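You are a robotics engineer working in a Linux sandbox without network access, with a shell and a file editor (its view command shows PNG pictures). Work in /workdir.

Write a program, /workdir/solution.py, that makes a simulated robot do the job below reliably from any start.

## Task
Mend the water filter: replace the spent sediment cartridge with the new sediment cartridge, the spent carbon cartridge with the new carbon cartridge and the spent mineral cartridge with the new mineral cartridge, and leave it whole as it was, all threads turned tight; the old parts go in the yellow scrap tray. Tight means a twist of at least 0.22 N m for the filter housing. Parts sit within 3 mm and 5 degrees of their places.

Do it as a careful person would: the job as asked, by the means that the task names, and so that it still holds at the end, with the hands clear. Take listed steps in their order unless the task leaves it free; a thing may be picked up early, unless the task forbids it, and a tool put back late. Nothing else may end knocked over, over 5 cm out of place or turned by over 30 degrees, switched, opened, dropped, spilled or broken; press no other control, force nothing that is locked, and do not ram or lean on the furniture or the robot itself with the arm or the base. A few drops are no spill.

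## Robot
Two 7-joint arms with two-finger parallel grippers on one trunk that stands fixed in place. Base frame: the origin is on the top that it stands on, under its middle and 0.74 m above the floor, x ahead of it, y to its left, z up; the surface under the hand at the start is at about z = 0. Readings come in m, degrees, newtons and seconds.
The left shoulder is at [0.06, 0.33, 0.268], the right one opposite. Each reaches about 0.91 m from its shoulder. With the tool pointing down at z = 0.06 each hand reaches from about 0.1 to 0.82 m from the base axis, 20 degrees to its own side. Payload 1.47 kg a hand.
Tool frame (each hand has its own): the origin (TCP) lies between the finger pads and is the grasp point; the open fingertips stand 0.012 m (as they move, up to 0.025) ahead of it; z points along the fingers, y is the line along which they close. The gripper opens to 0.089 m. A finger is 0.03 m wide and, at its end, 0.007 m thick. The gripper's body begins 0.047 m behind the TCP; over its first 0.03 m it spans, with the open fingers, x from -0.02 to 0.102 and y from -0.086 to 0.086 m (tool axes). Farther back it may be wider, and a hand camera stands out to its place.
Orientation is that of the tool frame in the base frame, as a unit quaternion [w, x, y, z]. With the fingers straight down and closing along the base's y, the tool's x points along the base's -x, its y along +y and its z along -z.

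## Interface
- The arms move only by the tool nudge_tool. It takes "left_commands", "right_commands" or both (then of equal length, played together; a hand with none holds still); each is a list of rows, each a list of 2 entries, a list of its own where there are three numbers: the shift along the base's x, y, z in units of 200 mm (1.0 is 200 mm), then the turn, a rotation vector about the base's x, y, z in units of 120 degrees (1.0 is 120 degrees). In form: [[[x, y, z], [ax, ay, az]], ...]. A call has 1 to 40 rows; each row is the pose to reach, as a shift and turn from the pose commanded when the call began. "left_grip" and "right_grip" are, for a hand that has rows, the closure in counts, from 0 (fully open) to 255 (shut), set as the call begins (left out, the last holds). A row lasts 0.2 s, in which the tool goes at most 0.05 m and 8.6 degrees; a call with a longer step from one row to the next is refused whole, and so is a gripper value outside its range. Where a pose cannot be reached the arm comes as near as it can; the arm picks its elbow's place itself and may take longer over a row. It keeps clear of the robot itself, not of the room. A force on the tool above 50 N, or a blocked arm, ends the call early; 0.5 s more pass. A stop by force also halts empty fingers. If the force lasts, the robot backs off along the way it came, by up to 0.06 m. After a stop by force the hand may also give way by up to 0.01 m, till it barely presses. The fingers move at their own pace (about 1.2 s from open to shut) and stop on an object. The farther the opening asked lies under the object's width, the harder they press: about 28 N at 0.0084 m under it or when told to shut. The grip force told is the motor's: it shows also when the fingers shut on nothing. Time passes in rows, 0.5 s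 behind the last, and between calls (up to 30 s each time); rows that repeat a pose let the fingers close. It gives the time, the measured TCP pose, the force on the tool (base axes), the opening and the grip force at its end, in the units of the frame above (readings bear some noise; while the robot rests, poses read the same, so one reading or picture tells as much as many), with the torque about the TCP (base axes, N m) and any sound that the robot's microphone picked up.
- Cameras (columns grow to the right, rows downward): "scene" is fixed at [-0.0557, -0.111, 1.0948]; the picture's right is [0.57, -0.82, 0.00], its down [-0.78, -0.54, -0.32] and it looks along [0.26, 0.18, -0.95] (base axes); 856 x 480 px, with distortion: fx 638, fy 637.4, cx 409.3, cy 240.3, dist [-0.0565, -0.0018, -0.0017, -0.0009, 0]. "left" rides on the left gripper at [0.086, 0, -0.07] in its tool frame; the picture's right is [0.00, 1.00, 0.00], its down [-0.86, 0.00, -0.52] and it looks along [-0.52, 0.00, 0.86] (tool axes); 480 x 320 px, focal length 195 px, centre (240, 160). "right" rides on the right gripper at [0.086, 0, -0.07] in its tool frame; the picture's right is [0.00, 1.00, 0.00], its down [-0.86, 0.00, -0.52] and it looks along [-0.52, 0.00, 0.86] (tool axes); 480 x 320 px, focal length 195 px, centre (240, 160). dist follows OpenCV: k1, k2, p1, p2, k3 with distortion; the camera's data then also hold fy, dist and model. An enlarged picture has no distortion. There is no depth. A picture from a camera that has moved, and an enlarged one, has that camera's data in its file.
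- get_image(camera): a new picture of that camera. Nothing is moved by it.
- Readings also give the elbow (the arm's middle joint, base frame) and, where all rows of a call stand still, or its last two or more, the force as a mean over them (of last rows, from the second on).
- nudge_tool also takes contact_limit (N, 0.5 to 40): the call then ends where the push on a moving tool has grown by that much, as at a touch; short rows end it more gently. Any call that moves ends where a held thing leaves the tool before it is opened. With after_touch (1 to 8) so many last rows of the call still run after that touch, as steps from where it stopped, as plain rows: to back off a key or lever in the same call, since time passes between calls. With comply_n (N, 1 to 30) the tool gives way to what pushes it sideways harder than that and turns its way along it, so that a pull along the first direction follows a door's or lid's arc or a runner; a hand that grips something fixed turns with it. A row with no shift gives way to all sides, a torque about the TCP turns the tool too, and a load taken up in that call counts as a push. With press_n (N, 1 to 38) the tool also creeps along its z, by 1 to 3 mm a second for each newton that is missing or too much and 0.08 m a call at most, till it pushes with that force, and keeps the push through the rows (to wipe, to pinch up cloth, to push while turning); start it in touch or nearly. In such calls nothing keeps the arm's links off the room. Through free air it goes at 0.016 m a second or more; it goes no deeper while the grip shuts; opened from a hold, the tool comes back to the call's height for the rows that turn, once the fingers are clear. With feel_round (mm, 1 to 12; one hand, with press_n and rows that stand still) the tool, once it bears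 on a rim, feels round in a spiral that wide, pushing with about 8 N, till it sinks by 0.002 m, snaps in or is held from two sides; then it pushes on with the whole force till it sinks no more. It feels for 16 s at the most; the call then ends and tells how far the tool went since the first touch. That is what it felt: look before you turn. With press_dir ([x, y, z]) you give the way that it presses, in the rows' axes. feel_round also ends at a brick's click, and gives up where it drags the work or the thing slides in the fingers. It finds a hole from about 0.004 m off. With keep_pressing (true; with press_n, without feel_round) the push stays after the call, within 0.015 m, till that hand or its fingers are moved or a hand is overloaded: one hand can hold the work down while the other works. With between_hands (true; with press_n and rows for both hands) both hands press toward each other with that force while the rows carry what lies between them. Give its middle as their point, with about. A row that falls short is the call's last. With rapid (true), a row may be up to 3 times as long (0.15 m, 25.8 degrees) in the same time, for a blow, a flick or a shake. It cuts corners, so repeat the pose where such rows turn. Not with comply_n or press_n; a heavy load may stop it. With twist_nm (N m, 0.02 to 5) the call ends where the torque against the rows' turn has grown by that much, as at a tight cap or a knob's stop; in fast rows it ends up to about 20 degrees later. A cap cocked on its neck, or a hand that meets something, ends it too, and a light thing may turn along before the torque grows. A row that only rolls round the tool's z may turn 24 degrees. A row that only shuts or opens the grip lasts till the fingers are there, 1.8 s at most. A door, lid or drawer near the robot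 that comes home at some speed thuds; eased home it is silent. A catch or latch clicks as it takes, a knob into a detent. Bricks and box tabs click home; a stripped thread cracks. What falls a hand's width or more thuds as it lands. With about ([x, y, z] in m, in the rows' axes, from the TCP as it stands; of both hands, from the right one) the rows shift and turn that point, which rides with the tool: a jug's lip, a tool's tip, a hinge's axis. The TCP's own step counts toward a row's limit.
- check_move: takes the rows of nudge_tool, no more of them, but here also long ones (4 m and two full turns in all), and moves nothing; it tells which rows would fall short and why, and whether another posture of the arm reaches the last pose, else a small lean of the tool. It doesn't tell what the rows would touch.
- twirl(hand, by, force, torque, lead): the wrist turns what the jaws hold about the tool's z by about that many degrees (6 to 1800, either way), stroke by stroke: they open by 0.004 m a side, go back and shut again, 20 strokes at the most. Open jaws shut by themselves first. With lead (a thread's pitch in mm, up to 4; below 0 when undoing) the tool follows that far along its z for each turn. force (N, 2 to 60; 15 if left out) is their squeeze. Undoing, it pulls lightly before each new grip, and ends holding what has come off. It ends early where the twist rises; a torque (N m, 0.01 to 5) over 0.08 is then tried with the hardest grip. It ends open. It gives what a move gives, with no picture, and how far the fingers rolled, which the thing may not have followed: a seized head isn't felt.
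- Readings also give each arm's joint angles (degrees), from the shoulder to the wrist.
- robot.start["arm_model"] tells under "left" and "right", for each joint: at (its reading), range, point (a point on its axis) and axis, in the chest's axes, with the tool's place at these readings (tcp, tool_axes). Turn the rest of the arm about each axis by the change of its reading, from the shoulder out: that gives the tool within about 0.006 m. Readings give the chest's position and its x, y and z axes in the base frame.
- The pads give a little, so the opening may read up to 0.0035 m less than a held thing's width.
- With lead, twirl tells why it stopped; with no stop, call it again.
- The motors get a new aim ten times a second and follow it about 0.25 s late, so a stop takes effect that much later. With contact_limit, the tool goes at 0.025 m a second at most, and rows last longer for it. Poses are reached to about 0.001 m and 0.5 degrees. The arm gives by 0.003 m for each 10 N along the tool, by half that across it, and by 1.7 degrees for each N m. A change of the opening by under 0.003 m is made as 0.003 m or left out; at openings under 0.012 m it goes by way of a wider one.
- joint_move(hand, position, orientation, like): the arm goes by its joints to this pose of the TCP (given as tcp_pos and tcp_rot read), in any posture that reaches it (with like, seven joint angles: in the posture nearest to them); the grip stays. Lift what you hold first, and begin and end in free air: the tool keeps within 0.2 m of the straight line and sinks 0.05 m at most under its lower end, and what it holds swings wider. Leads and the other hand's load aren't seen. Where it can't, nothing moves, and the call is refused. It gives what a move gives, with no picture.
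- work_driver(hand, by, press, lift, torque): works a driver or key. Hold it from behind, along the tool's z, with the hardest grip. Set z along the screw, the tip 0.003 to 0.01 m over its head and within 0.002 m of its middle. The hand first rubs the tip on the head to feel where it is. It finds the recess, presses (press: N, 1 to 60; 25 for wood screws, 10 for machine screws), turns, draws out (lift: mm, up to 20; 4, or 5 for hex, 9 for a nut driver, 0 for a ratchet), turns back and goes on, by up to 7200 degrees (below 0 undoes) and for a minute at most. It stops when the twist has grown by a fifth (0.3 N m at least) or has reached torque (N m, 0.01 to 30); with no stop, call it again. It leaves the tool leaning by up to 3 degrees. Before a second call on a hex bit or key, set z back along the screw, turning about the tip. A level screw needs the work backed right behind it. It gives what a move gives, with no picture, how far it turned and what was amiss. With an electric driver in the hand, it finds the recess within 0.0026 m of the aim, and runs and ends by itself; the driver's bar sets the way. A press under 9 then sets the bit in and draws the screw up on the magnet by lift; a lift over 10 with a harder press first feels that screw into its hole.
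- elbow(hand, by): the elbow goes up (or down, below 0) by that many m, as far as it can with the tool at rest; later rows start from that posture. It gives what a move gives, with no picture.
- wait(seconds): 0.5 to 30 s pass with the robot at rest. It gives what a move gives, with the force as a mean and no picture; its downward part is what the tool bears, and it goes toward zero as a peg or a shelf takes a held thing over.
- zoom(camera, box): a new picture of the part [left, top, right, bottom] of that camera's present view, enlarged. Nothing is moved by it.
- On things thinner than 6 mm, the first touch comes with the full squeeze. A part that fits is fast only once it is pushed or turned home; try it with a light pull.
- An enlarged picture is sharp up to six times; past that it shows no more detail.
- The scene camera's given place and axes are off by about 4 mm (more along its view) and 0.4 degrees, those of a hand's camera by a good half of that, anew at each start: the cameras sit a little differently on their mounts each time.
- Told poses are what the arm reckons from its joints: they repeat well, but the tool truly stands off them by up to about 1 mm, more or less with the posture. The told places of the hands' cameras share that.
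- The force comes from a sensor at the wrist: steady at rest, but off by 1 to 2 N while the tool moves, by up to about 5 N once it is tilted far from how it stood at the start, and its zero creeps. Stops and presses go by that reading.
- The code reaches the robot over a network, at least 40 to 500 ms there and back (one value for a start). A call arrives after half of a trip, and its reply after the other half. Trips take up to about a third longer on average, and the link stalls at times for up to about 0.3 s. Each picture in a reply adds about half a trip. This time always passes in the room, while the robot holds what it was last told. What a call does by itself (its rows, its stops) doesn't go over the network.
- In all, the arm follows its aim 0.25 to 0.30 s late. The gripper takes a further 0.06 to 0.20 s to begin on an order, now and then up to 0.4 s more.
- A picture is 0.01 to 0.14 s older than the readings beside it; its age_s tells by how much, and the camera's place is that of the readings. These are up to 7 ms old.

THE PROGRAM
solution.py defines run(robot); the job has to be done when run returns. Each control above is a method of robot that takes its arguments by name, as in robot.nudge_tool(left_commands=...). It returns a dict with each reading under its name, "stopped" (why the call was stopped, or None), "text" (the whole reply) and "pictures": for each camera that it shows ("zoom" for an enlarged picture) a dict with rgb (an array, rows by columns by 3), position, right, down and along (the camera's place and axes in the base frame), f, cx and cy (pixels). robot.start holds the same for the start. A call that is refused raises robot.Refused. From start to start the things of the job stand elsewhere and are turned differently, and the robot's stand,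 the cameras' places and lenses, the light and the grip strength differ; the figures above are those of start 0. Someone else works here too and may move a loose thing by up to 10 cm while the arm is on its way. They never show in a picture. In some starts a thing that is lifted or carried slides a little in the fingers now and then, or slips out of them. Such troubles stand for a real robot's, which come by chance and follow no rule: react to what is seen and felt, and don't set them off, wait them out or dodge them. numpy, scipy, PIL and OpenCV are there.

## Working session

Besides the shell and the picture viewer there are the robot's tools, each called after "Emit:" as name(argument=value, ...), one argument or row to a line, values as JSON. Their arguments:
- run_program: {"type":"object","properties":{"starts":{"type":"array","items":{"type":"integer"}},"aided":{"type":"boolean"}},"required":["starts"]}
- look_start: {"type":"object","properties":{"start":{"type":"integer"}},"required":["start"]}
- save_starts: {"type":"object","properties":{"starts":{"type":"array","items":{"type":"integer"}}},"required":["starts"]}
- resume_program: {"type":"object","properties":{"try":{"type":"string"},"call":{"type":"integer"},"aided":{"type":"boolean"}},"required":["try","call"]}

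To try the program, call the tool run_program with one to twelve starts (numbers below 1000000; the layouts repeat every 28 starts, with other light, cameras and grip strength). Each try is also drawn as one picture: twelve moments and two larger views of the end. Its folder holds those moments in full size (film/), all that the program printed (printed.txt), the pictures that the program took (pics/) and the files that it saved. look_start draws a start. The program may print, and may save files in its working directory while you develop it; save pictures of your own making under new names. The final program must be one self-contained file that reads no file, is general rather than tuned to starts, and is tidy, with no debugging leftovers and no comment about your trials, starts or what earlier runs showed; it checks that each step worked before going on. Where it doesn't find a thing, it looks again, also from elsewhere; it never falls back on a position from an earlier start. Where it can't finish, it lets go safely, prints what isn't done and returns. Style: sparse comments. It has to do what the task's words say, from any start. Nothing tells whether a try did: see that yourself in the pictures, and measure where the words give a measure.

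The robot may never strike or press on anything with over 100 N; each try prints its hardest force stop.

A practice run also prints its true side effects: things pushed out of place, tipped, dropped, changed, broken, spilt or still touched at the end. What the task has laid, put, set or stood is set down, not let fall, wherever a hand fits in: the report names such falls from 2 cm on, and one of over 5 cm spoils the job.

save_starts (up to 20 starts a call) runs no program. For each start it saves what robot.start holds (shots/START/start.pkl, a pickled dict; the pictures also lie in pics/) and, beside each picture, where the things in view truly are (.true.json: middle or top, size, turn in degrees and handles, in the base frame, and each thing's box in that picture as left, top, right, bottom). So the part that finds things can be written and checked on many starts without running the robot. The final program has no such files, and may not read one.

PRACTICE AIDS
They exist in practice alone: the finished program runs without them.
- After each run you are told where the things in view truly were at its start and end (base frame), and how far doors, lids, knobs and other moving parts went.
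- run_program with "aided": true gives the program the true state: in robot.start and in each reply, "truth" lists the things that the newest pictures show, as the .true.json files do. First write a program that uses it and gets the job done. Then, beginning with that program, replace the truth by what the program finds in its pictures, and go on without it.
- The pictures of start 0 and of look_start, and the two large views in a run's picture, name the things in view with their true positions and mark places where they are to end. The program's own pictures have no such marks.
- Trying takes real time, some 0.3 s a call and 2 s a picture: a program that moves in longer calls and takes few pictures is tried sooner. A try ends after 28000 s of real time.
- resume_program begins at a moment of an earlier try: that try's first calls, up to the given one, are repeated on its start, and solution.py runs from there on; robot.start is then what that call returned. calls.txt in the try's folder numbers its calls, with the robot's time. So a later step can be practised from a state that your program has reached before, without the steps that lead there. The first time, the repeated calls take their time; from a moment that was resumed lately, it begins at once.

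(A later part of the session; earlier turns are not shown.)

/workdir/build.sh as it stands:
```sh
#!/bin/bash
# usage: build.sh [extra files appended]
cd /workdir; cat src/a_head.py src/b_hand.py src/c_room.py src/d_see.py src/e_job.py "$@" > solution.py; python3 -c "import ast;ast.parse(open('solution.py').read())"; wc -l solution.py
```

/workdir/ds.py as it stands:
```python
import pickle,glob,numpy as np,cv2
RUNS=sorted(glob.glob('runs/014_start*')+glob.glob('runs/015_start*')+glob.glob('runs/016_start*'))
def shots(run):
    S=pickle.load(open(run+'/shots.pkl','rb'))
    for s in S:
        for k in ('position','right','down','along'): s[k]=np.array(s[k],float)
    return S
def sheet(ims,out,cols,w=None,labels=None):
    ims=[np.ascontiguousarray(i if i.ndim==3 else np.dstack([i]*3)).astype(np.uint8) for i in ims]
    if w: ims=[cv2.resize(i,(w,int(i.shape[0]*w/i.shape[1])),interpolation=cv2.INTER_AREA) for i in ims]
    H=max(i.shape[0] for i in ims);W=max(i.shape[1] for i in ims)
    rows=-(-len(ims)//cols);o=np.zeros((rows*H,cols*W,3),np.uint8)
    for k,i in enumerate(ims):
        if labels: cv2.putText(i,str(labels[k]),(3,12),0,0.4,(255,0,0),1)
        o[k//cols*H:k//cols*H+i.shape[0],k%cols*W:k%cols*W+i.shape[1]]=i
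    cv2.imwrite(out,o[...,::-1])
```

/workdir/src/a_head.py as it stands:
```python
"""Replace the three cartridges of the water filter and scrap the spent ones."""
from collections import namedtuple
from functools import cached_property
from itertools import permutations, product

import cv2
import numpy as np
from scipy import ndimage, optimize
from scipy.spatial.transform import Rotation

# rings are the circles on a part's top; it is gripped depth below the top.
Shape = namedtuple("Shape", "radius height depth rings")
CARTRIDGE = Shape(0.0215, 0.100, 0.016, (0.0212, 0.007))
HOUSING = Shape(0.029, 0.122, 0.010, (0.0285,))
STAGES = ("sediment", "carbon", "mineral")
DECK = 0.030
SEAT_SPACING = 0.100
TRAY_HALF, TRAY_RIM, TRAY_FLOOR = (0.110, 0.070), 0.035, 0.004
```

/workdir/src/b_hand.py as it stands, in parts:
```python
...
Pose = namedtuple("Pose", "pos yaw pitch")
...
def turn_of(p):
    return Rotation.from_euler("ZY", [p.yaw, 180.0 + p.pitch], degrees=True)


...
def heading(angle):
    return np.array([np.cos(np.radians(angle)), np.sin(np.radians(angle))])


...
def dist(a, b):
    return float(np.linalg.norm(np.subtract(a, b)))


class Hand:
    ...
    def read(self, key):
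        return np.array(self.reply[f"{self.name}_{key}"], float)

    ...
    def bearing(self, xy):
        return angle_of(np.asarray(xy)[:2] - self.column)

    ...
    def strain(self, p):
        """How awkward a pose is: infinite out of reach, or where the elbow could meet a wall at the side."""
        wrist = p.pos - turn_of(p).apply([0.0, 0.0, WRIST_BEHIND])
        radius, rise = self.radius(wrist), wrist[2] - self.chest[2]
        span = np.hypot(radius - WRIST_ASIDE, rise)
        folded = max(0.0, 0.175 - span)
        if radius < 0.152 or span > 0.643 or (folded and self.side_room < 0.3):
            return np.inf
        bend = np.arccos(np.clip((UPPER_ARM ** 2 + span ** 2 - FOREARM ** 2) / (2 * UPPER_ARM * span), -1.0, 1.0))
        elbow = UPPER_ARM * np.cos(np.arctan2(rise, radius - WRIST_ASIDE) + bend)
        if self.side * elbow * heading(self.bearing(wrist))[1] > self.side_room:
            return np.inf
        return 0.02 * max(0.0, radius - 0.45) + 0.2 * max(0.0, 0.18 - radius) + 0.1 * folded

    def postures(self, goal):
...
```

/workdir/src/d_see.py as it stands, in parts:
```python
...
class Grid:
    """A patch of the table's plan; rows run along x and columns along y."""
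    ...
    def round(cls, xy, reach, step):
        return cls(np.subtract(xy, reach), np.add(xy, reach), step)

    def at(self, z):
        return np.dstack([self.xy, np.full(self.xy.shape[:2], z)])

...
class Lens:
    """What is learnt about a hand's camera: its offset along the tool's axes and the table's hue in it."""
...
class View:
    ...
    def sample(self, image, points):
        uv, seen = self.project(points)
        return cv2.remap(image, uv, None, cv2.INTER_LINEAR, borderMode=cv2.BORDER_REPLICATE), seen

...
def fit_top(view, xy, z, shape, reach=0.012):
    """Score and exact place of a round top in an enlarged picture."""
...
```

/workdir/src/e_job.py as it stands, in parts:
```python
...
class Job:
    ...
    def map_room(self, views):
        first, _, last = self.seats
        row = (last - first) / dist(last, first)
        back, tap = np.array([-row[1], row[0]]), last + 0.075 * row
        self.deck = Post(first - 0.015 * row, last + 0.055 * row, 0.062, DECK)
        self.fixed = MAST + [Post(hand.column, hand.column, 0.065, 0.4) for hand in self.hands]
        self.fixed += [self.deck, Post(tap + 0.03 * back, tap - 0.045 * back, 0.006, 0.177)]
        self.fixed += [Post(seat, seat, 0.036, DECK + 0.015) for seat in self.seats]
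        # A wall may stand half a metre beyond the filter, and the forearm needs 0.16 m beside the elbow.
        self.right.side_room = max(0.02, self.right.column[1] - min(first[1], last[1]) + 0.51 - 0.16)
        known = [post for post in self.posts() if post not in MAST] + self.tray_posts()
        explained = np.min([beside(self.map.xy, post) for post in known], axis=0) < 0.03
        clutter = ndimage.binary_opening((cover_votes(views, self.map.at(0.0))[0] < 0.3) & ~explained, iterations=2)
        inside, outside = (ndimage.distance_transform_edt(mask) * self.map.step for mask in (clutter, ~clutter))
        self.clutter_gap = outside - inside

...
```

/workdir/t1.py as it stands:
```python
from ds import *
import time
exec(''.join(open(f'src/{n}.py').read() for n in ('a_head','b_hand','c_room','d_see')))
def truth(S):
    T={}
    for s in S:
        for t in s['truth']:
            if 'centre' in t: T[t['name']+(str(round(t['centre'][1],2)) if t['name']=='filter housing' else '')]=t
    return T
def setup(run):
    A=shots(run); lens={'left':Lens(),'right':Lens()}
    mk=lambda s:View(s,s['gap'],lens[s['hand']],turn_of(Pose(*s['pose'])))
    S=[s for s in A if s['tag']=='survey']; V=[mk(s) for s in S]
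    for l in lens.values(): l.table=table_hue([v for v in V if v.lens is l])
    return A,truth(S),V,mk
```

```bash
cd /workdir; sed -i 's/known = \[post for post in self.posts() if post not in MAST\] + self.tray_posts()/known = self.posts() + self.tray_posts()/; s/explained = np.min(\[beside(self.map.xy, post) for post in known\], axis=0) < 0.03/explained = np.min([beside(self.map.xy, post) for post in known], axis=0) < 0.03\n        explained |= np.linalg.norm(self.map.xy - self.tray[0], axis=-1) < 0.11/' src/e_job.py; wc -l src/*.py; python3 t8.py
```

```text
   19 src/a_head.py
  217 src/b_hand.py
   31 src/c_room.py
  281 src/d_see.py
   27 src/dev_jm.py
  238 src/dev_job.py
   17 src/dev_profile.py
   23 src/dev_survey.py
  549 src/e_job.py
   55 src/z_dev.py
 1457 total
014_start2 | ~l0[.44,.04] r0 l0 l0  | ~r0[,.16,-.1,] r0 r0 r0  | ~r0[,.46,-.48] r0 r-12 r0  3s
014_start4 | ~l0[.44,.32] l0 l-12 l0  | ~l0[.16,.,,] r0 l0 l0  | ~l0[.16,.04] r0 l0 l0  3s
015_start0 | ~l0[.42,.22] r0 l0 l0  | ~r0[,.16,-.02] r0 l0 r0  | ~r0[,.16,-.04] r0 l-12 r0  3s
015_start15 | ~l0[.16,.02] l0 l0 l0  | ~l0[.16,.02] r0 l-12 l0  | ~l0[,.16,-.02] r-12 l0 l0  3s
015_start16 | ~l0[.18,.1,] r0 l0 l0  | ~l0[.42,.12] r0 r0 l0  | ~r0[,.14,-.08] r-12 r0 r0  3s
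015_start20 | ~l0[.16,.,,] r0 l0 l0  | ~l0[.16,.,,] l0 l0 l0  | ~l0[.16,.04] r-12 l0 l0  2s
015_start21 | ~l0[.46,.28] l0 l0 l0  | ~l0[.16,.04] r0 l0 l0  | ~l0[.16,.04] r-12 l-12 l0  3s
015_start22 | ~l0[.34,.38] l0 l-12 l0  | ~l0[.1,,.12] l0 l0 l0  | ~l0[,.44,-.06] l0 l0 l0  3s
015_start23 | ~l0[.16,.,,] r0 l0 l0  | ~l0[.16,.,,] r0 l0 l0  | ~r0[,.16,-.04] r-12 l0 r0  3s
015_start24 | ~l0[.42,.14] r0 l0 l0  | ~r0[,.14,-.08] r0 r0 r0  | ~r0[,.48,-.34] r0 r0 r0  2s
015_start27 | ~l0[.16,.02] r0 r0 l0  | ~r0[,.16,-.06] r0 r0 r0  | ~r0[,.46,-.48] r0 r0 r0  3s
015_start5 | ~l0[.44,.24] r0 r0 l0  | ~l0[.16,.04] r0 l0 l0  | ~r0[,.16,-.02] r0 l0 r0  3s
015_start6 | ~l0[.16,.04] r0 l-12 l0  | ~l0[.16,.04] r0 l0 l0  | ~r0[,.16,-.02] r-12 r0 r0  2s
015_start7 | ~r0[,.16,-.04] r0 r0 r0  | ~r0[,.16,-.06] r0 r0 r0  | ~r0[,.4,,-.52] r0 r0 r0  3s
016_start1 | ~l0[.36,.08] l0 l0 l0  | ~l0[.36,.08] l0 l0 l0  | ~l0[.36,.04] l0 l0 l0  3s
016_start10 | ~l0[.16,.04] r0 l0 l0  | ~l0[.16,.04] r0 l-12 l0  | ~l0[.16,.04] r0 r-12 l0  3s
016_start11 | ~l0[.2,,.04] r0 r0 l0  | ~r0[,.16,-.06] r0 r0 r0  | ~r0[,.46,-.44] r0 r0 r0  3s
016_start12 | ~l0[.16,.02] r0 l0 l0  | ~l0[.16,.04] r0 l0 l0  | ~r0[,.16,-.04] r-12 l0 r0  3s
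016_start13 | ~l0[.5,,.46] l0 l0 l0  | ~l0[.12,.04] l0 l0 l0  | ~l0[.1,,.12] l0 l0 l0  3s
016_start14 | ~l0[.52,.4,] l0 l0 l0  | ~l0[.16,.04] l0 l0 l0  | ~l0[.16,.04] l0 l0 l0  3s
016_start15 | ~l0[.16,.02] l0 l0 l0  | ~l0[.16,.02] r0 l-12 l0  | ~l0[,.16,-.02] r-12 l0 l0  3s
016_start17 | ~l0[.14,.08] r0 l0 l0  | ~l0[.14,.08] r0 l0 l0  | ~l0[.14,.08] r0 r0 l0  3s
016_start18 | ~l0[.16,.06] r0 r0 l0  | ~l0[.16,.04] r0 l0 l0  | ~r0[,.16,-.04] r0 l0 r0  3s
016_start3 | ~r0[,.14,-.1,] r0 l0 r0  | ~r0[,.16,-.06] r0 r0 r0  | ~r0[,.46,-.48] r0 r0 r0  3s
016_start8 | ~l0[.52,.4,] l0 l0 l0  | ~l0[.16,.04] r0 l0 l0  | ~l0[.16,.04] r-12 l0 l0  2s
016_start9 | ~r0[.46,.,,] r0 l0 r0  | ~r0[,.48,-.02] r0 r0 r0  | ~r0[,.16,-.06] r0 r0 r0  3s
```

```bash
cd /workdir; python3 - <<'E'
s=open('src/b_hand.py').read()
s=s.replace('''        if self.side * elbow * heading(self.bearing(wrist))[1] > self.side_room:
            return np.inf
        return 0.02 * max(0.0, radius - 0.45) + 0.2 * max(0.0, 0.18 - radius) + 0.1 * folded
''','''        spare = self.side_room - self.side * elbow * heading(self.bearing(wrist))[1]
        if spare < 0.0:
            return np.inf
        return 0.02 * max(0.0, radius - 0.45) + 0.2 * max(0.0, 0.18 - radius) + 0.1 * (folded + max(0.0, 0.06 - spare))
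''')
open('src/b_hand.py','w').write(s)
E
./build.sh src/z_dev.py
```

```text
1153 solution.py
```

Emit:
run_program(
  starts=[13,18],
  aided=true,
)

```text
start 13: the program ran to its end; ended at 836 s after 405 calls; force stops 0; side effects: none; picture: runs/017_start13/film.png
truly, at the start (base frame, m): new sediment cartridge middle [0.26, 0.373, 0.05], turned -95.0 degrees; new carbon cartridge middle [0.159, 0.13, 0.05], turned 28.0 degrees; new mineral cartridge middle [0.443, 0.351, 0.05], turned 164.0 degrees; filter housing middle [0.27, 0.23, 0.091], turned -90.0 degrees; filter housing middle [0.27, 0.13, 0.091], turned -90.0 degrees; filter housing middle [0.27, 0.03, 0.091], turned -90.0 degrees; spent sediment cartridge middle [0.27, 0.23, 0.08], turned -90.0 degrees; spent carbon cartridge middle [0.27, 0.13, 0.08], turned -90.0 degrees; spent mineral cartridge middle [0.27, 0.03, 0.08], turned -90.0 degrees; yellow scrap tray top [0.255, -0.174, 0.004], turned -100.0 degrees; water filter leaflet middle [0.548, 0.038, 0.133], turned -86.0 degrees; water filter base middle [0.27, 0.11, 0.088], turned -90.0 degrees; spindle bridge middle [0.375, 0.57, 0.01], turned -90.0 degrees; mill top board middle [0.26, 0.54, 0.017], turned -90.0 degrees; mill back wall middle [0.24, 0.645, 0.031], turned 0.0 degrees; grounds drawer middle [0.383, 0.71, 0.028], turned -90.0 degrees
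truly, at the end (base frame, m): new sediment cartridge middle [0.27, 0.229, 0.08], turned -148.0 degrees; new carbon cartridge middle [0.27, 0.129, 0.08], turned 47.0 degrees; new mineral cartridge middle [0.269, 0.031, 0.08], turned -135.0 degrees; filter housing middle [0.269, 0.23, 0.091], turned 50.0 degrees; filter housing middle [0.269, 0.13, 0.091], turned 71.0 degrees; filter housing middle [0.27, 0.03, 0.091], turned 73.0 degrees; spent sediment cartridge middle [0.323, -0.159, 0.054], turned -111.0 degrees; spent carbon cartridge middle [0.255, -0.144, 0.054], turned -83.0 degrees; spent mineral cartridge middle [0.309, -0.215, 0.054], turned 125.0 degrees; yellow scrap tray top [0.255, -0.174, 0.004], turned -100.0 degrees
The filter is mended.
elbow -0.3352 time 836.2

start 18: the program ran to its end; ended at 731 s after 405 calls; force stops 0; side effects: none; picture: runs/017_start18/film.png
truly, at the start (base frame, m): new sediment cartridge middle [0.157, -0.062, 0.05], turned -62.0 degrees; new carbon cartridge middle [0.105, 0.166, 0.05], turned 86.0 degrees; new mineral cartridge middle [0.375, 0.253, 0.05], turned -53.0 degrees; filter housing middle [0.32, 0.08, 0.091], turned -90.0 degrees; filter housing middle [0.32, -0.02, 0.091], turned -90.0 degrees; filter housing middle [0.32, -0.12, 0.091], turned -90.0 degrees; spent sediment cartridge middle [0.32, 0.08, 0.08], turned -90.0 degrees; spent carbon cartridge middle [0.32, -0.02, 0.08], turned -90.0 degrees; spent mineral cartridge middle [0.32, -0.12, 0.08], turned -90.0 degrees; yellow scrap tray top [0.305, -0.347, 0.004], turned -112.0 degrees; water filter leaflet middle [0.568, -0.021, 0.133], turned -86.0 degrees; water filter base middle [0.32, -0.04, 0.088], turned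 -90.0 degrees; spindle bridge middle [0.425, 0.42, 0.01], turned -90.0 degrees; mill top board middle [0.31, 0.39, 0.017], turned -90.0 degrees; yellow scrap tray middle [0.305, -0.347, 0.018], turned -112.0 degrees; mill back wall middle [0.29, 0.495, 0.031], turned 0.0 degrees
truly, at the end (base frame, m): new sediment cartridge middle [0.319, 0.08, 0.08], turned -76.0 degrees; new carbon cartridge middle [0.319, -0.02, 0.08], turned 107.0 degrees; new mineral cartridge middle [0.319, -0.12, 0.08], turned 22.0 degrees; filter housing middle [0.32, 0.08, 0.091], turned 71.0 degrees; filter housing middle [0.32, -0.02, 0.091], turned 71.0 degrees; filter housing middle [0.32, -0.12, 0.091], turned 45.0 degrees; spent sediment cartridge middle [0.294, -0.376, 0.054], turned -157.0 degrees; spent carbon cartridge middle [0.356, -0.398, 0.054], turned -154.0 degrees; spent mineral cartridge middle [0.321, -0.314, 0.054], turned -96.0 degrees; yellow scrap tray top [0.305, -0.347, 0.004], turned -112.0 degrees
The filter is mended.
elbow -0.4628 time 730.5
```

```bash
cd /workdir; grep -v "^  " runs/017_start13/log.txt | cut -c1-200 | sed -n 1,52p; grep -c REFUSED runs/017_start*/log.txt; grep "^  " runs/017_start13/log.txt | grep -v shot | sed -n 84,108p | cut -c1-210
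```

```text
FIND_SEATS (Grid) -> ([0.27  0.232],[0.268 0.132],[0.268 0.032]) 0.6s
FIND_TRAY (Grid) -> (0.9250,[ 0.2517 -0.1736],-10.5360) 0.4s
PLAN (<sediment housing [0.27  0.232] 0.030 None>,()) -> None 0.0s
PLAN (<sediment housing [0.27  0.232] 0.030 None>,((table,[0.56 0.4 ],0.0000,0.0168),(table,[0.5  0.48],0.0000,0.0169),(table,[0.56 0.46],0.0000,0.0184),(table,[0.36 0.4 ],0.0000,0.0187))) -> (left,([
FIT_TOP ([0.27  0.232],0.1520,(0.0290,0.1220,0.0100,(0.0285)),0.0160) -> (0.7388,[0.269  0.2292]) 0.0s
FIT_TOP ([0.27  0.232],0.1520,(0.0290,0.1220,0.0100,(0.0285)),0.0160) -> (0.6967,[0.2686 0.2315]) 0.0s
CALIBRATE (left) -> None 0.1s
FIT_TOP ([0.27  0.232],0.1520,(0.0290,0.1220,0.0100,(0.0285))) -> (0.6233,[0.2691 0.23  ]) 0.0s
SPOT (left,<sediment housing [0.2691 0.23  ] 0.030 None>) -> None 0.0s
FEEL_DOWN (([0.2691 0.23   0.145 ],139.9831,0.0000),5.0000) -> 0.0000 0.0s
UNSCREW (left,<sediment housing [0.2691 0.23  ] 0.036 None>) -> None 0.1s
TOP_HEIGHT (([0.2691 0.23   0.15  ],279.4476,0.0000),(0.0290,0.1220,0.0100,(0.0285))) -> 0.0105 0.0s
LOOKS_FREE (left,(table,[0.5  0.48],0.0000,0.0169)) -> True 0.0s
FEEL_DOWN (([0.5   0.48  0.104],198.8247,0.0000),4.0000) -> 0.0050 0.0s
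SET_DOWN (left,<sediment housing [0.2691 0.23  ] 0.036 None>,([0.5   0.48  0.112],198.8247,0.0000),(table,[0.5  0.48],0.0000,0.0169)) -> True 0.0s
FIT_TOP ([0.5  0.48],0.1220,(0.0290,0.1220,0.0100,(0.0285))) -> (0.7390,[0.4991 0.4801]) 0.0s
SPOT (left,<sediment housing [0.4991 0.4801] 0.000 None>) -> None 0.0s
RELEASE (left,<sediment housing [0.4991 0.4801] 0.000 None>,(table,[0.5  0.48],0.0000,0.0169)) -> None 0.0s
PLAN (<spent sediment cartridge [0.2691 0.23  ] 0.030 None>,((tray,[ 0.1815 -0.1901],0.0040,0.0000),(tray,[ 0.1921 -0.133 ],0.0040,0.0000),(tray,[ 0.2464 -0.2021],0.0040,0.0000),(tray,[ 0.257  -0.1451
CALIBRATE (left) -> None 0.0s
FIT_TOP ([0.2691 0.23  ],0.1300,(0.0215,0.1000,0.0160,(0.0212,0.0070))) -> (0.8587,[0.2684 0.2305]) 0.0s
SPOT (left,<spent sediment cartridge [0.2684 0.2305] 0.030 None>) -> None 0.0s
FEEL_DOWN (([0.2684 0.2305 0.114 ],139.4476,0.0000),5.0000) -> 0.0000 0.0s
TOP_HEIGHT (([0.2684 0.2305 0.114 ],139.4476,0.0000),(0.0215,0.1000,0.0160,(0.0212,0.0070))) -> 0.0140 0.0s
FIND_TRAY (Grid) -> (0.9282,[ 0.248  -0.1713],-10.9230) 0.1s
LOOKS_FREE (left,(tray,[ 0.3219 -0.1572],0.0040,0.0000)) -> True 0.1s
FEEL_DOWN (([ 0.3219 -0.1572  0.08  ],118.2605,0.0000),4.0000) -> 0.0079 0.0s
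SET_DOWN (left,<spent sediment cartridge [0.2684 0.2305] 0.030 None>,([ 0.3219 -0.1572  0.088 ],118.2605,0.0000),(tray,[ 0.3219 -0.1572],0.0040,0.0000)) -> True 0.0s
FIT_TOP ([ 0.3219 -0.1572],0.1040,(0.0215,0.1000,0.0160,(0.0212,0.0070))) -> (0.8093,[ 0.3212 -0.1584]) 0.0s
SPOT (left,<spent sediment cartridge [ 0.3212 -0.1584] 0.004 None>) -> None 0.0s
RELEASE (left,<spent sediment cartridge [ 0.3212 -0.1584] 0.004 None>,(tray,[ 0.3219 -0.1572],0.0040,0.0000)) -> None 0.0s
PLAN (<new sediment cartridge [0.258 0.374] 0.000 None>,((seat,[0.2691 0.23  ],0.0300,0.0000))) -> (left,([0.258 0.374 0.084],192.5288,0.0000),(0.0000,0.0840)) 0.1s
CALIBRATE (left) -> None 0.0s
FIT_TOP ([0.258 0.374],0.1000,(0.0215,0.1000,0.0160,(0.0212,0.0070))) -> (0.9059,[0.2577 0.3733]) 0.0s
SPOT (left,<new sediment cartridge [0.2577 0.3733] 0.000 None>) -> None 0.0s
FEEL_DOWN (([0.2577 0.3733 0.084 ],192.5288,0.0000),5.0000) -> 0.0000 0.0s
TOP_HEIGHT (([0.2577 0.3733 0.084 ],192.5288,0.0000),(0.0215,0.1000,0.0160,(0.0212,0.0070))) -> 0.0141 0.0s
LOOKS_FREE (left,(seat,[0.2691 0.23  ],0.0300,0.0000)) -> True 0.0s
FEEL_DOWN (([0.2691 0.23   0.106 ],139.4476,0.0000),4.0000) -> 0.0244 0.0s
TOP_HEIGHT (([0.2686 0.2303 0.1304],139.6126,0.0285),(0.0215,0.1000,0.0160,(0.0212,0.0070))) -> 0.0135 0.0s
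SET_DOWN (left,<new sediment cartridge [0.2577 0.3733] 0.000 None>,([0.2691 0.23   0.114 ],139.4476,0.0000),(seat,[0.2691 0.23  ],0.0300,0.0000)) -> False 0.0s
LOOKS_FREE (left,(table,[0.34 0.38],0.0000,0.0127)) -> True 0.0s
FEEL_DOWN (([0.34  0.38  0.076],190.1247,0.0000),4.0000) -> 0.0082 0.0s
SET_DOWN (left,<new sediment cartridge [0.2577 0.3733] 0.000 None>,([0.34  0.38  0.084],190.1247,0.0000),(table,[0.34 0.38],0.0000,0.0127)) -> True 0.0s
FIT_TOP ([0.34 0.38],0.1000,(0.0215,0.1000,0.0160,(0.0212,0.0070))) -> (0.9092,[0.3407 0.3804]) 0.0s
SPOT (left,<new sediment cartridge [0.3407 0.3804] 0.000 None>) -> None 0.0s
RELEASE (left,<new sediment cartridge [0.3407 0.3804] 0.000 None>,(table,[0.34 0.38],0.0000,0.0127)) -> None 0.0s
PLAN (<new sediment cartridge [0.3407 0.3804] 0.000 None>,((seat,[0.2691 0.23  ],0.0300,0.0000))) -> (left,([0.3407 0.3804 0.084 ],190.1772,0.0000),(0.0000,0.0840)) 0.1s
CALIBRATE (left) -> None 0.0s
FIT_TOP ([0.3407 0.3804],0.1000,(0.0215,0.1000,0.0160,(0.0212,0.0070))) -> (0.9098,[0.3405 0.3804]) 0.0s
SPOT (left,<new sediment cartridge [0.3405 0.3804] 0.000 None>) -> None 0.0s
FEEL_DOWN (([0.3405 0.3804 0.084 ],190.1772,0.0000),5.0000) -> 0.0000 0.0s
runs/017_start13/log.txt:0
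runs/017_start18/log.txt:0
  262.4 l n=1 p=[0.3405, 0.3801, 0.0843] F=[0.3, 0.3, -0.5] Tz=0.0 g=0.0654 el=0.321 q=[-10 -21  -1 164   0  37   0] {'left_grip': 69}  
  264.3 l n=5 p=[0.3392, 0.3797, 0.1784] F=[0.4, 0.4, -0.6] Tz=0.0 g=0.0654 el=0.3101 q=[-10 -35  -1 156   0  59   0]   
  268.6 l n=4 p=[0.34, 0.3801, 0.2307] F=[0.3, 0.4, -0.7] Tz=0.0 g=0.0654 el=0.308 q=[-10 -38  -1 149   0  68   0]   
  269.7 l n=0 p=[0.3401, 0.3801, 0.2305] F=[0.1, 0.4, -0.4] Tz=0.0 g=0.0654 el=0.308 q=[-10 -38  -1 149   0  68   0]   
  271.6 l n=4 p=[0.3402, 0.38, 0.1778] F=[0.0, 0.4, -0.4] Tz=0.01 g=0.0654 el=0.3109 q=[ -9 -34  -1 156   0  58   0] {'left_grip': 69}  
  273.9 l n=4 p=[0.3401, 0.38, 0.1396] F=[0.0, 0.5, -0.5] Tz=0.01 g=0.0654 el=0.314 q=[ -9 -30  -1 160   0  50   0]   
  277.1 l n=4 p=[0.3402, 0.3803, 0.0839] F=[0.3, 0.5, -0.6] Tz=0.01 g=0.0654 el=0.3218 q=[ -9 -21  -1 165   0  37   0] {'contact_limit': 5.0}  
  279.7 l n=1 p=[0.3404, 0.3803, 0.0842] F=[0.2, 0.5, -0.2] Tz=0.0 g=0.0407 el=0.3218 q=[ -9 -21  -1 165   0  37   0] {'left_grip': 255}  
  283.5 l n=11 p=[0.3402, 0.3804, 0.2841] F=[0.4, 0.4, -1.1] Tz=0.0 g=0.0407 el=0.3078 q=[ -9 -39  -1 141   0  78   0]   
  285.4 l n=0 p=[0.2686, 0.2292, 0.2839] F=[0.3, 0.3, -1.1] Tz=0.0 g=0.0407 el=0.414 q=[ 26 -51   0 147   0  83 -15]   
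  287.0 l n=3 p=[0.2692, 0.2299, 0.254] F=[0.2, 0.3, -0.8] Tz=0.0 g=0.0407 el=0.414 q=[ 26 -51   0 153   0  79 -15]   
  293.3 l n=7 p=[0.2687, 0.2302, 0.1305] F=[-0.2, 1.3, -0.9] Tz=0.0 g=0.0407 el=0.4021 q=[ 25 -44   0 170   0  54 -15] {'contact_limit': 4.0} stopped in row 6 (left hand): the force on the tool changed by as mu
  295.2 l n=3 p=[0.2692, 0.2302, 0.1142] F=[-0.3, 0.9, -0.1] Tz=0.0 g=0.0407 el=0.3969 q=[ 25 -42   0 172   0  50 -15] {'contact_limit': 4.0} stopped in row 3 (left hand): the force on the tool changed by as mu
  296.9 l n=1 p=[0.2692, 0.2302, 0.1142] F=[0.4, 0.1, -0.7] Tz=0.01 g=0.0654 el=0.3969 q=[ 25 -42   0 172   0  50 -15] {'left_grip': 69}  
  298.8 l n=5 p=[0.269, 0.2298, 0.2082] F=[0.2, 0.1, -0.7] Tz=0.0 g=0.0654 el=0.412 q=[ 25 -51   0 160   0  71 -15]   
  302.7 l n=3 p=[0.2693, 0.2298, 0.2299] F=[0.4, 0.5, -0.7] Tz=0.0 g=0.0654 el=0.4127 q=[ 25 -51   0 156   0  75 -15]   
  304.8 l n=0 p=[0.4994, 0.4806, 0.2296] F=[0.5, 0.3, -0.5] Tz=0.0 g=0.0654 el=0.3461 q=[-17  -1  -2 117   0  64   0]   
  306.4 l n=3 p=[0.4991, 0.4796, 0.1993] F=[-0.1, 0.3, -0.6] Tz=0.01 g=0.0802 el=0.348 q=[-17   1  -2 121   0  58   0] {'left_grip': 26}  
  308.8 l n=4 p=[0.4995, 0.4797, 0.162] F=[0.2, 0.3, -0.5] Tz=0.0 g=0.0802 el=0.3519 q=[-17   3  -2 124   0  52   0]   
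  311.8 l n=4 p=[0.4991, 0.4796, 0.112] F=[0.1, 0.3, -0.4] Tz=0.0 g=0.0802 el=0.359 q=[-17   8  -2 128   0  44   0] {'contact_limit': 5.0}  
  314.2 l n=1 p=[0.4992, 0.4798, 0.1125] F=[0.1, 0.5, -0.2] Tz=0.01 g=0.0578 el=0.359 q=[-17   8  -2 128   0  44   0] {'left_grip': 255}  
  317.9 l n=11 p=[0.499, 0.4796, 0.3129] F=[0.2, 0.3, -1.4] Tz=0.0 g=0.0578 el=0.342 q=[-16  -3  -2 107   0  76   0]   
  320.1 l n=0 p=[0.2685, 0.2298, 0.3121] F=[0.5, 0.0, -1.3] Tz=0.0 g=0.0578 el=0.41 q=[ 25 -50   0 142   0  88 -15]   
  321.6 l n=3 p=[0.2693, 0.2298, 0.2822] F=[0.0, 0.2, -1.5] Tz=0.01 g=0.0578 el=0.412 q=[ 25 -51   0 148   0  83 -15]   
  328.3 l n=7 p=[0.2694, 0.2305, 0.1485] F=[0.1, 0.7, 0.1] Tz=0.01 g=0.0578 el=0.404 q=[ 25 -46   1 168   0  59 -16] {'contact_limit': 4.0} stopped in row 7 (left hand): the force on the tool changed by as much
```

View /workdir/runs/017_start18/film.png

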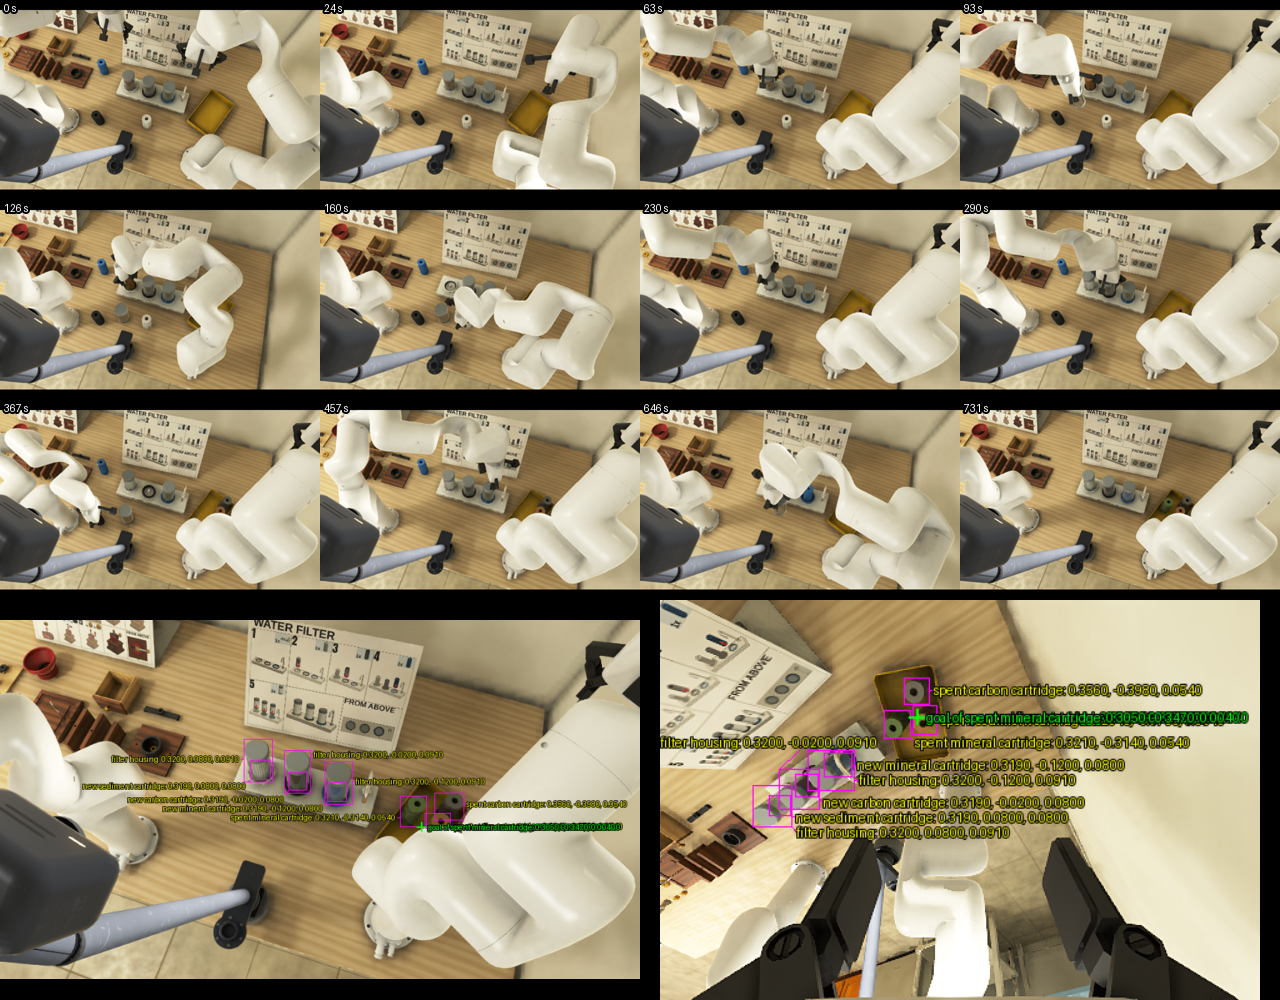

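```bash
cd /workdir; grep -h -B2 "^FEEL_DOWN.* 0\.1[01][0-9]* *\],.*,4.0000" runs/017_start1{3,8}/log.txt | grep "contact_limit" | cut -c1-100; python3 - <<'E'
from ds import *
S=shots('runs/017_start13')
for i,s in enumerate(S):
    if 'set_down' in s['tag'] or 'looks_free' in s['tag']:
        t=[t for t in s['truth'] if t['name']=='new sediment cartridge']
        if t and t[0]['centre'][2]>0.085: print(i,s['tag'],s['pose'],t[0]['centre'],t[0]['tilt'],s['offset'])
E
grep -h "^SET_DOWN\|^TOP_H" runs/017_start1{3,8}/log.txt | grep -c False; grep -h "^FIT_TOP" runs/017_start1{3,8}/log.txt | sed 's/.*-> (//' | cut -c1-4 | sort | head -5
```

```text
  120.5 l n=8 p=[0.4999, 0.4804, 0.109] F=[0.0, 0.0, 0.5] Tz=0.0 g=0.0578 el=0.3601 q=[-18   9  -1 1
  191.5 l n=7 p=[0.2686, 0.2301, 0.1308] F=[-0.1, 0.1, -0.9] Tz=0.0 g=0.0407 el=0.402 q=[ 26 -45   0
  192.8 l n=3 p=[0.2686, 0.2303, 0.1304] F=[0.1, -0.1, -1.0] Tz=0.0 g=0.0407 el=0.402 q=[ 25 -45   0
  242.4 l n=7 p=[0.2692, 0.23, 0.1317] F=[0.0, 0.7, -0.8] Tz=0.0 g=0.0407 el=0.4021 q=[ 25 -45   0 1
  243.8 l n=3 p=[0.2692, 0.2302, 0.1312] F=[0.1, 0.8, -0.8] Tz=0.0 g=0.0407 el=0.4019 q=[ 25 -45   0
  293.3 l n=7 p=[0.2687, 0.2302, 0.1305] F=[-0.2, 1.3, -0.9] Tz=0.0 g=0.0407 el=0.4021 q=[ 25 -44   
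  295.2 l n=3 p=[0.2692, 0.2302, 0.1142] F=[-0.3, 0.9, -0.1] Tz=0.0 g=0.0407 el=0.3969 q=[ 25 -42   
  451.1 l n=8 p=[0.1197, 0.0403, 0.1088] F=[0.0, 0.6, -0.2] Tz=0.02 g=0.0578 el=0.3949 q=[ 75 -23   
  521.5 l n=7 p=[0.2689, 0.1301, 0.1138] F=[0.1, 1.0, 0.0] Tz=0.01 g=0.0429 el=0.3822 q=[ 42 -26   2
  670.3 l n=8 p=[0.0999, 0.1196, 0.1088] F=[0.2, 1.2, 0.1] Tz=0.02 g=0.0566 el=0.504 q=[ 76 -47   3 
  746.2 l n=7 p=[0.269, 0.0297, 0.114] F=[0.6, 0.8, 0.2] Tz=0.01 g=0.0429 el=0.3239 q=[ 50  -9   5 1
  102.8 l n=8 p=[0.1599, 0.06, 0.1091] F=[-0.5, 0.4, 0.5] Tz=0.01 g=0.0576 el=0.4011 q=[ 68 -25   2 
  173.1 r n=7 p=[0.3193, 0.0799, 0.1139] F=[0.8, -0.4, 0.4] Tz=0.0 g=0.0427 el=-0.2371 q=[ 58  12   
  312.1 l n=8 p=[0.16, 0.0391, 0.1085] F=[-0.6, 0.2, 0.4] Tz=0.01 g=0.0571 el=0.378 q=[ 68 -20   3 1
  380.9 l n=7 p=[0.3191, -0.0212, 0.114] F=[0.2, 0.5, 0.7] Tz=0.0 g=0.0427 el=0.275 q=[ 51   3   2 1
  513.7 l n=8 p=[0.1599, 0.02, 0.1086] F=[-0.6, 0.4, 1.0] Tz=0.0 g=0.0569 el=0.3601 q=[ 68 -17   4 1
  582.0 l n=7 p=[0.319, -0.1198, 0.1139] F=[-0.4, 0.5, 0.1] Tz=-0.01 g=0.0413 el=0.214 q=[ 57  17   
  655.0 r n=8 p=[0.1601, -0.0397, 0.1121] F=[-0.2, -0.4, -0.7] Tz=0.0 g=0.0576 el=-0.3811 q=[ 67 -21
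  656.3 r n=3 p=[0.1597, -0.0393, 0.1118] F=[-0.2, 0.0, 0.2] Tz=0.01 g=0.0576 el=-0.3811 q=[ 67 -21 
20 step/carry/set_down (array([0.2686, 0.2303, 0.1304]), np.float64(139.61263164631146), np.float64(0.02845102466672117)) [0.27, 0.229, 0.096] 0 [-9.64245168e-04  6.29124426e-04  1.18085976e-19]
21 step/carry/looks_free (array([0.34 , 0.38 , 0.284]), 190.12467165539803, 0.0) [0.343, 0.38, 0.25] 0 [-9.64245168e-04  6.29124426e-04  1.18085976e-19]
25 step/carry/set_down (array([0.2692, 0.2302, 0.1312]), np.float64(139.3975373066285), np.float64(0.10745967649627484)) [0.271, 0.229, 0.097] 0 [-9.64245168e-04  6.29124426e-04  1.18085976e-19]
26 step/carry/looks_free (array([0.34 , 0.38 , 0.284]), 190.12467165539803, 0.0) [0.342, 0.38, 0.25] 0 [-9.64245168e-04  6.29124426e-04  1.18085976e-19]
3
0.55
0.57
0.58
0.58
0.59
```

```bash
cd /workdir; cat > t9.py <<'E'
from t1 import *
import sys
def mk2(s):
    l=Lens(); l.offset=s['offset']; l.table=s['table']; return View(s,s['gap'],l,turn_of(Pose(*s['pose'])))
if __name__=='__main__':
  ims=[];lab=[]
  for run in ('runs/017_start13','runs/017_start18'):
    for i,s in enumerate(shots(run)):
        if s['tag'].endswith('reach_round/spot') or 'calib' in s['tag']:
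            p=Pose(*s['pose']); c=[t for t in s['truth'] if 'centre' in t and ('cartridge' in t['name'] or 'housing' in t['name'])]
            t=min(c,key=lambda t:dist(t['centre'][:2],p.pos[:2])-0.05*t['centre'][2]); sh=HOUSING if 'hous' in t['name'] else CARTRIDGE
            v=mk2(s); xy=np.array(t['centre'][:2]); z=t['centre'][2]+sh.height/2
            sc,e=fit_top(v,xy,z,sh); u=-heading(p.yaw); d=(e-xy)*1000
            print(run[-2:],s['hand'][0],t['name'][:9],round(d@u,1),round(d@[-u[1],u[0]],1),end=' | ')
            if sh is CARTRIDGE and run.endswith('13'):
                g=Grid.round(xy,0.03,0.00025); im=v.sample(v.rgb,g.at(z))[0].copy()
                for r in sh.rings: cv2.circle(im,(120,120),int(r/0.00025),(255,0,0),1)
                ims.append(im); lab.append(f'{d.round(1)}')
    print()
  sheet(ims,'pics/a.png',4,None,lab)
E
python3 t9.py
```

```text
13 l filter ho 1.2 -0.6 | 13 l filter ho 0.8 1.9 | 13 l filter ho -0.7 -0.6 | 13 l spent sed -1.6 -0.6 | 13 l new sedim -2.2 0.8 | 13 l new sedim -1.4 0.6 | 13 l new sedim -1.6 0.6 | 13 l filter ho 0.2 0.1 | 13 l filter ho 0.3 0.8 | 13 l filter ho -1.1 -1.2 | 13 l spent car -1.8 -1.0 | 13 l new carbo -1.0 -1.1 | 13 l filter ho 0.2 -1.7 | 13 l filter ho -0.0 1.4 | 13 l filter ho -0.8 -1.1 | 13 l spent min -0.2 1.0 | 13 l new miner -1.5 0.5 | 13 l filter ho 1.1 -0.9 | 13 l filter ho -0.4 1.2 | 
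18 l filter ho 3.0 -1.2 | 18 l filter ho 2.5 0.3 | 18 l filter ho -0.6 -1.3 | 18 r filter ho 0.2 -1.0 | 18 r filter ho -0.8 -1.7 | 18 r spent sed 0.6 1.1 | 18 r new sedim 0.8 1.0 | 18 l filter ho 1.6 -1.4 | 18 l filter ho 0.4 -0.3 | 18 l filter ho -0.5 -1.7 | 18 r spent car 0.4 1.0 | 18 l new carbo 0.5 -1.0 | 18 l filter ho 1.6 -1.3 | 18 l new carbo 9.2 2.9 | 18 l filter ho -0.7 -1.2 | 18 r spent min 0.7 0.8 | 18 l new miner 0.2 -0.5 | 18 l filter ho 1.0 -0.9 | 18 r filter ho -3.1 -2.7 | 18 r filter ho -0.2 1.6 | 18 r new miner 8.5 -1.6 | 
```

View /workdir/pics/a.png

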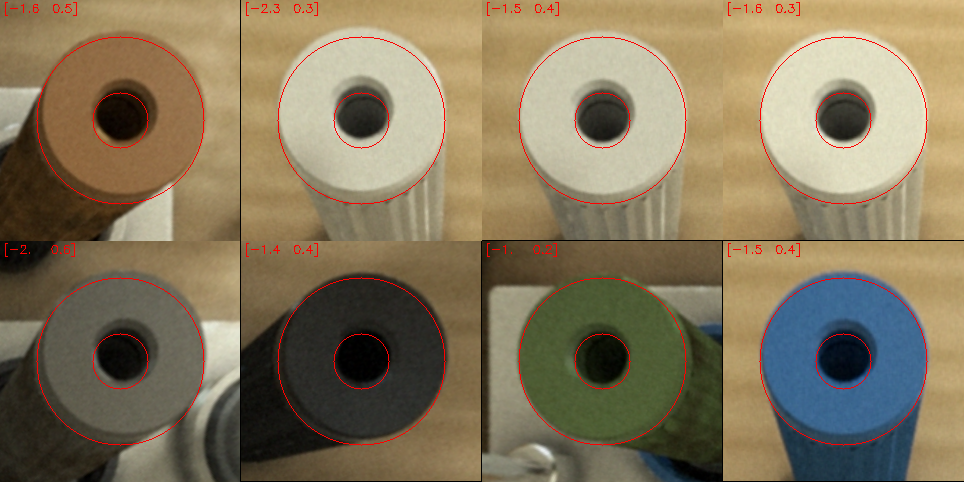

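```bash
cd /workdir; grep -n "19[0-4]\.[0-9]" runs/017_start13/calls.txt | cut -c1-150; cp solution.py /tmp/keep.py; cat > solution.py <<'E'
import numpy as np
def run(robot):
    def go(d,n=1,**k):
        r=robot.nudge_tool(left_commands=[[[x/0.2*(i+1)/n for x in d],[0,0,0]] for i in range(n)],**k)
        ex=[l for l in r['text'].split('\n') if not l.startswith(('left','right','time_s','chest','head pan','hand'))]
        return r,' | '.join(ex)[:260]
    def to(p,**k):
        r,_=go([0,0,0]); d=np.array(p)-r['left_tcp_pos']; return go(d,3,**k)
    def rep(tag,o):
        r,ex=o; print(tag,r['time_s'],r['left_tcp_pos'],r['left_wrist_force'],ex)
    for off,mode in (((0,0),'push'),((0,0),'feel'),((0.002,0),'feel'),((0.002,0),'push'),((-0.001,0.004),'feel'),((-0.001,0.004),'push'),((-0.001,0.007),'feel')):
        x,y=0.2691+off[0],0.23+off[1]
        r,_=go([0,0,0]); go([0,0,0.145-r['left_tcp_pos'][2]],3)
        to((x,y,0.145)); r,_=to((x,y,0.106),contact_limit=4); print(off,mode,'touch',r['left_tcp_pos'])
        if mode=='push': rep('  ',to((x,y,0.106),contact_limit=14))
        else: rep('  ',go([0,0,0],5,press_n=10,feel_round=5,press_dir=[0,0,-1]))
    print([ (t['centre'],t['tilt']) for t in robot.get_image(camera='left')['truth'] if t['name']=='new sediment cartridge'])
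E
```

```text
91:91 191.5 s nudge_tool
92:92 192.8 s nudge_tool
93:93 193.2 s zoom
```

Emit:
resume_program(
  try="017_start13",
  call=92,
  aided=true,
)

```text
start 13: the program ran to its end; ended at 296 s after 53 calls; force stops 0; side effects: filter sediment is still touched; picture: runs/018_start13/film.png
truly, at the start (base frame, m): new sediment cartridge middle [0.26, 0.373, 0.05], turned -95.0 degrees; new carbon cartridge middle [0.159, 0.13, 0.05], turned 28.0 degrees; new mineral cartridge middle [0.443, 0.351, 0.05], turned 164.0 degrees; filter housing middle [0.27, 0.23, 0.091], turned -90.0 degrees; filter housing middle [0.27, 0.13, 0.091], turned -90.0 degrees; filter housing middle [0.27, 0.03, 0.091], turned -90.0 degrees; spent sediment cartridge middle [0.27, 0.23, 0.08], turned -90.0 degrees; spent carbon cartridge middle [0.27, 0.13, 0.08], turned -90.0 degrees; spent mineral cartridge middle [0.27, 0.03, 0.08], turned -90.0 degrees; yellow scrap tray top [0.255, -0.174, 0.004], turned -100.0 degrees; water filter leaflet middle [0.548, 0.038, 0.133], turned -86.0 degrees; water filter base middle [0.27, 0.11, 0.088], turned -90.0 degrees; spindle bridge middle [0.375, 0.57, 0.01], turned -90.0 degrees; mill top board middle [0.26, 0.54, 0.017], turned -90.0 degrees; mill back wall middle [0.24, 0.645, 0.031], turned 0.0 degrees; grounds drawer middle [0.383, 0.71, 0.028], turned -90.0 degrees
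truly, at the end (base frame, m): new sediment cartridge middle [0.271, 0.231, 0.08], turned -148.0 degrees; new carbon cartridge middle [0.159, 0.13, 0.05], turned 28.0 degrees; new mineral cartridge middle [0.443, 0.351, 0.05], turned 164.0 degrees; filter housing middle [0.499, 0.48, 0.061], turned 110.0 degrees; filter housing middle [0.27, 0.13, 0.091], turned -90.0 degrees; filter housing middle [0.27, 0.03, 0.091], turned -90.0 degrees; spent sediment cartridge middle [0.323, -0.159, 0.054], turned -111.0 degrees; spent carbon cartridge middle [0.27, 0.13, 0.08], turned -90.0 degrees; spent mineral cartridge middle [0.27, 0.03, 0.08], turned -90.0 degrees; yellow scrap tray top [0.255, -0.174, 0.004], turned -100.0 degrees; water filter base middle [0.27, 0.11, 0.088], turned -90.0 degrees; mill top board middle [0.26, 0.54, 0.017], turned -90.0 degrees; water filter leaflet middle [0.548, 0.038, 0.133], turned -86.0 degrees; spindle bridge middle [0.375, 0.57, 0.01], turned -90.0 degrees; mill back wall middle [0.24, 0.645, 0.031], turned 0.0 degrees; yellow scrap tray middle [0.255, -0.174, 0.018], turned -100.0 degrees
(0, 0) push touch [0.269, 0.2306, 0.1309]
   204.6 [0.2691, 0.2302, 0.1144] [-0.9, 1.1, 0.6] stopped in row 3 (left hand): the force on the tool changed by as much as was asked; the commanded pose now lies on the row's line, as far along as the tool got
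(0, 0) feel touch [0.2695, 0.2299, 0.1306]
   231.8 [0.2657, 0.2325, 0.1141] [2.1, 0.8, 7.2] the left tool went since the first touch: [-0.0038, 0.0024, -0.0003]
(0.002, 0) feel touch [0.2721, 0.2295, 0.134]
   246.2 [0.2684, 0.2319, 0.114] [0.0, 0.4, 0.1] the left tool went since the first touch: [-0.0042, 0.0028, -0.02] | stopped in row 5 (left hand): it sank and bears again, or is held from two sides; the commanded pose is now the measured one
(0.002, 0) push touch [0.2711, 0.2298, 0.1331]
   258.1 [0.2707, 0.2302, 0.1146] [-0.6, 0.7, 0.6] stopped in row 3 (left hand): the force on the tool changed by as much as was asked; the commanded pose now lies on the row's line, as far along as the tool got
(-0.001, 0.004) feel touch [0.2687, 0.2331, 0.1315]
   270.3 [0.2681, 0.2321, 0.1136] [0.3, 0.4, 0.1] the left tool went since the first touch: [-0.0009, -0.0007, -0.0168] | stopped in row 5 (left hand): it sank and bears again, or is held from two sides; the commanded pose is now the measured one
(-0.001, 0.004) push touch [0.2686, 0.2337, 0.1297]
   282.3 [0.2685, 0.2334, 0.1139] [-0.7, -1.6, 0.7] stopped in row 3 (left hand): the force on the tool changed by as much as was asked; the commanded pose now lies on the row's line, as far along as the tool got
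(-0.001, 0.007) feel touch [0.269, 0.2363, 0.1331]
   295.4 [0.2688, 0.2333, 0.1137] [-0.2, 0.8, 0.3] the left tool went since the first touch: [-0.0004, -0.0026, -0.0178] | stopped in row 5 (left hand): it sank and bears again, or is held from two sides; the commanded pose is now the measured one
[([0.271, 0.231, 0.08], 1)]
```

```bash
cd /workdir; cat > t3.py <<'E'
from t1 import *
D=[]
for run in RUNS:
    A,T,V,mk=setup(run)
    for s in A:
        tag=s['tag']
        if not(tag=='calib' or tag.startswith(('hover ','left '))): continue
        name='filter housing' if tag=='calib' else tag.split(' ',1)[1]
        c=[t for t in s['truth'] if t['name']==name and 'centre' in t]
        if not c: continue
        t=min(c,key=lambda t:dist(t['centre'][:2],s['pose'][0][:2]))
        if t['tilt']<3 and 'cart' in name: D.append((run,s['hand'],name,mk(s),t,s['pose'][1]))
for rings in ((0.0212,0.007),(0.0212,0.008),(0.0207,0.008),(0.0207,0.0075),(0.0207,),(0.0215,0.0085)):
    sh=CARTRIDGE._replace(rings=rings); E={}
    for run,h,name,v,t,yaw in D:
        sc,xy=fit_top(v,np.array(t['centre'][:2]),t['centre'][2]+0.05,sh); u=-heading(yaw); e=(xy-t['centre'][:2])*1000
        E.setdefault((run,h),[]).append((name,e@u,sc))
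    R={}
    for L in E.values():
        if len(L)>=4:
            m=np.mean([e for _,e,_ in L])
            for n,e,sc in L: R.setdefault(n[:9],[]).append((e-m,sc))
    print(rings,'mean',np.mean([e for L in E.values() for _,e,_ in L]).round(2),' '.join(f"{k}:{np.mean(v,0)[0]:.1f}±{np.std(v,0)[0]:.1f}/{np.min(v,0)[1]:.2f}" for k,v in sorted(R.items())))
E
python3 t3.py
```

```text
(0.0212, 0.007) mean 1.39 new carbo:0.2±0.5/0.82 new miner:0.1±0.7/0.83 new sedim:-0.3±0.5/0.79 spent car:-0.1±0.4/0.80 spent min:-0.0±0.4/0.80 spent sed:-0.0±0.4/0.80
(0.0212, 0.008) mean 1.06 new carbo:0.2±0.5/0.77 new miner:0.1±0.7/0.73 new sedim:-0.2±0.6/0.70 spent car:-0.1±0.4/0.71 spent min:-0.0±0.5/0.77 spent sed:-0.0±0.4/0.76
(0.0207, 0.008) mean 0.88 new carbo:0.1±0.5/0.76 new miner:0.2±0.7/0.74 new sedim:-0.2±0.5/0.70 spent car:-0.1±0.4/0.72 spent min:-0.0±0.4/0.76 spent sed:-0.0±0.3/0.77
(0.0207, 0.0075) mean 1.06 new carbo:0.2±0.5/0.80 new miner:0.2±0.7/0.79 new sedim:-0.2±0.6/0.77 spent car:-0.1±0.4/0.76 spent min:-0.0±0.5/0.80 spent sed:-0.1±0.4/0.80
(0.0207,) mean 0.99 new carbo:0.1±0.6/0.73 new miner:0.2±0.7/0.74 new sedim:-0.2±0.5/0.67 spent car:-0.1±0.4/0.64 spent min:-0.0±0.4/0.68 spent sed:-0.0±0.5/0.68
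(0.0215, 0.0085) mean 1.02 new carbo:0.2±0.5/0.68 new miner:0.0±0.7/0.68 new sedim:-0.2±0.6/0.58 spent car:-0.0±0.4/0.62 spent min:-0.0±0.4/0.70 spent sed:0.0±0.4/0.66
```

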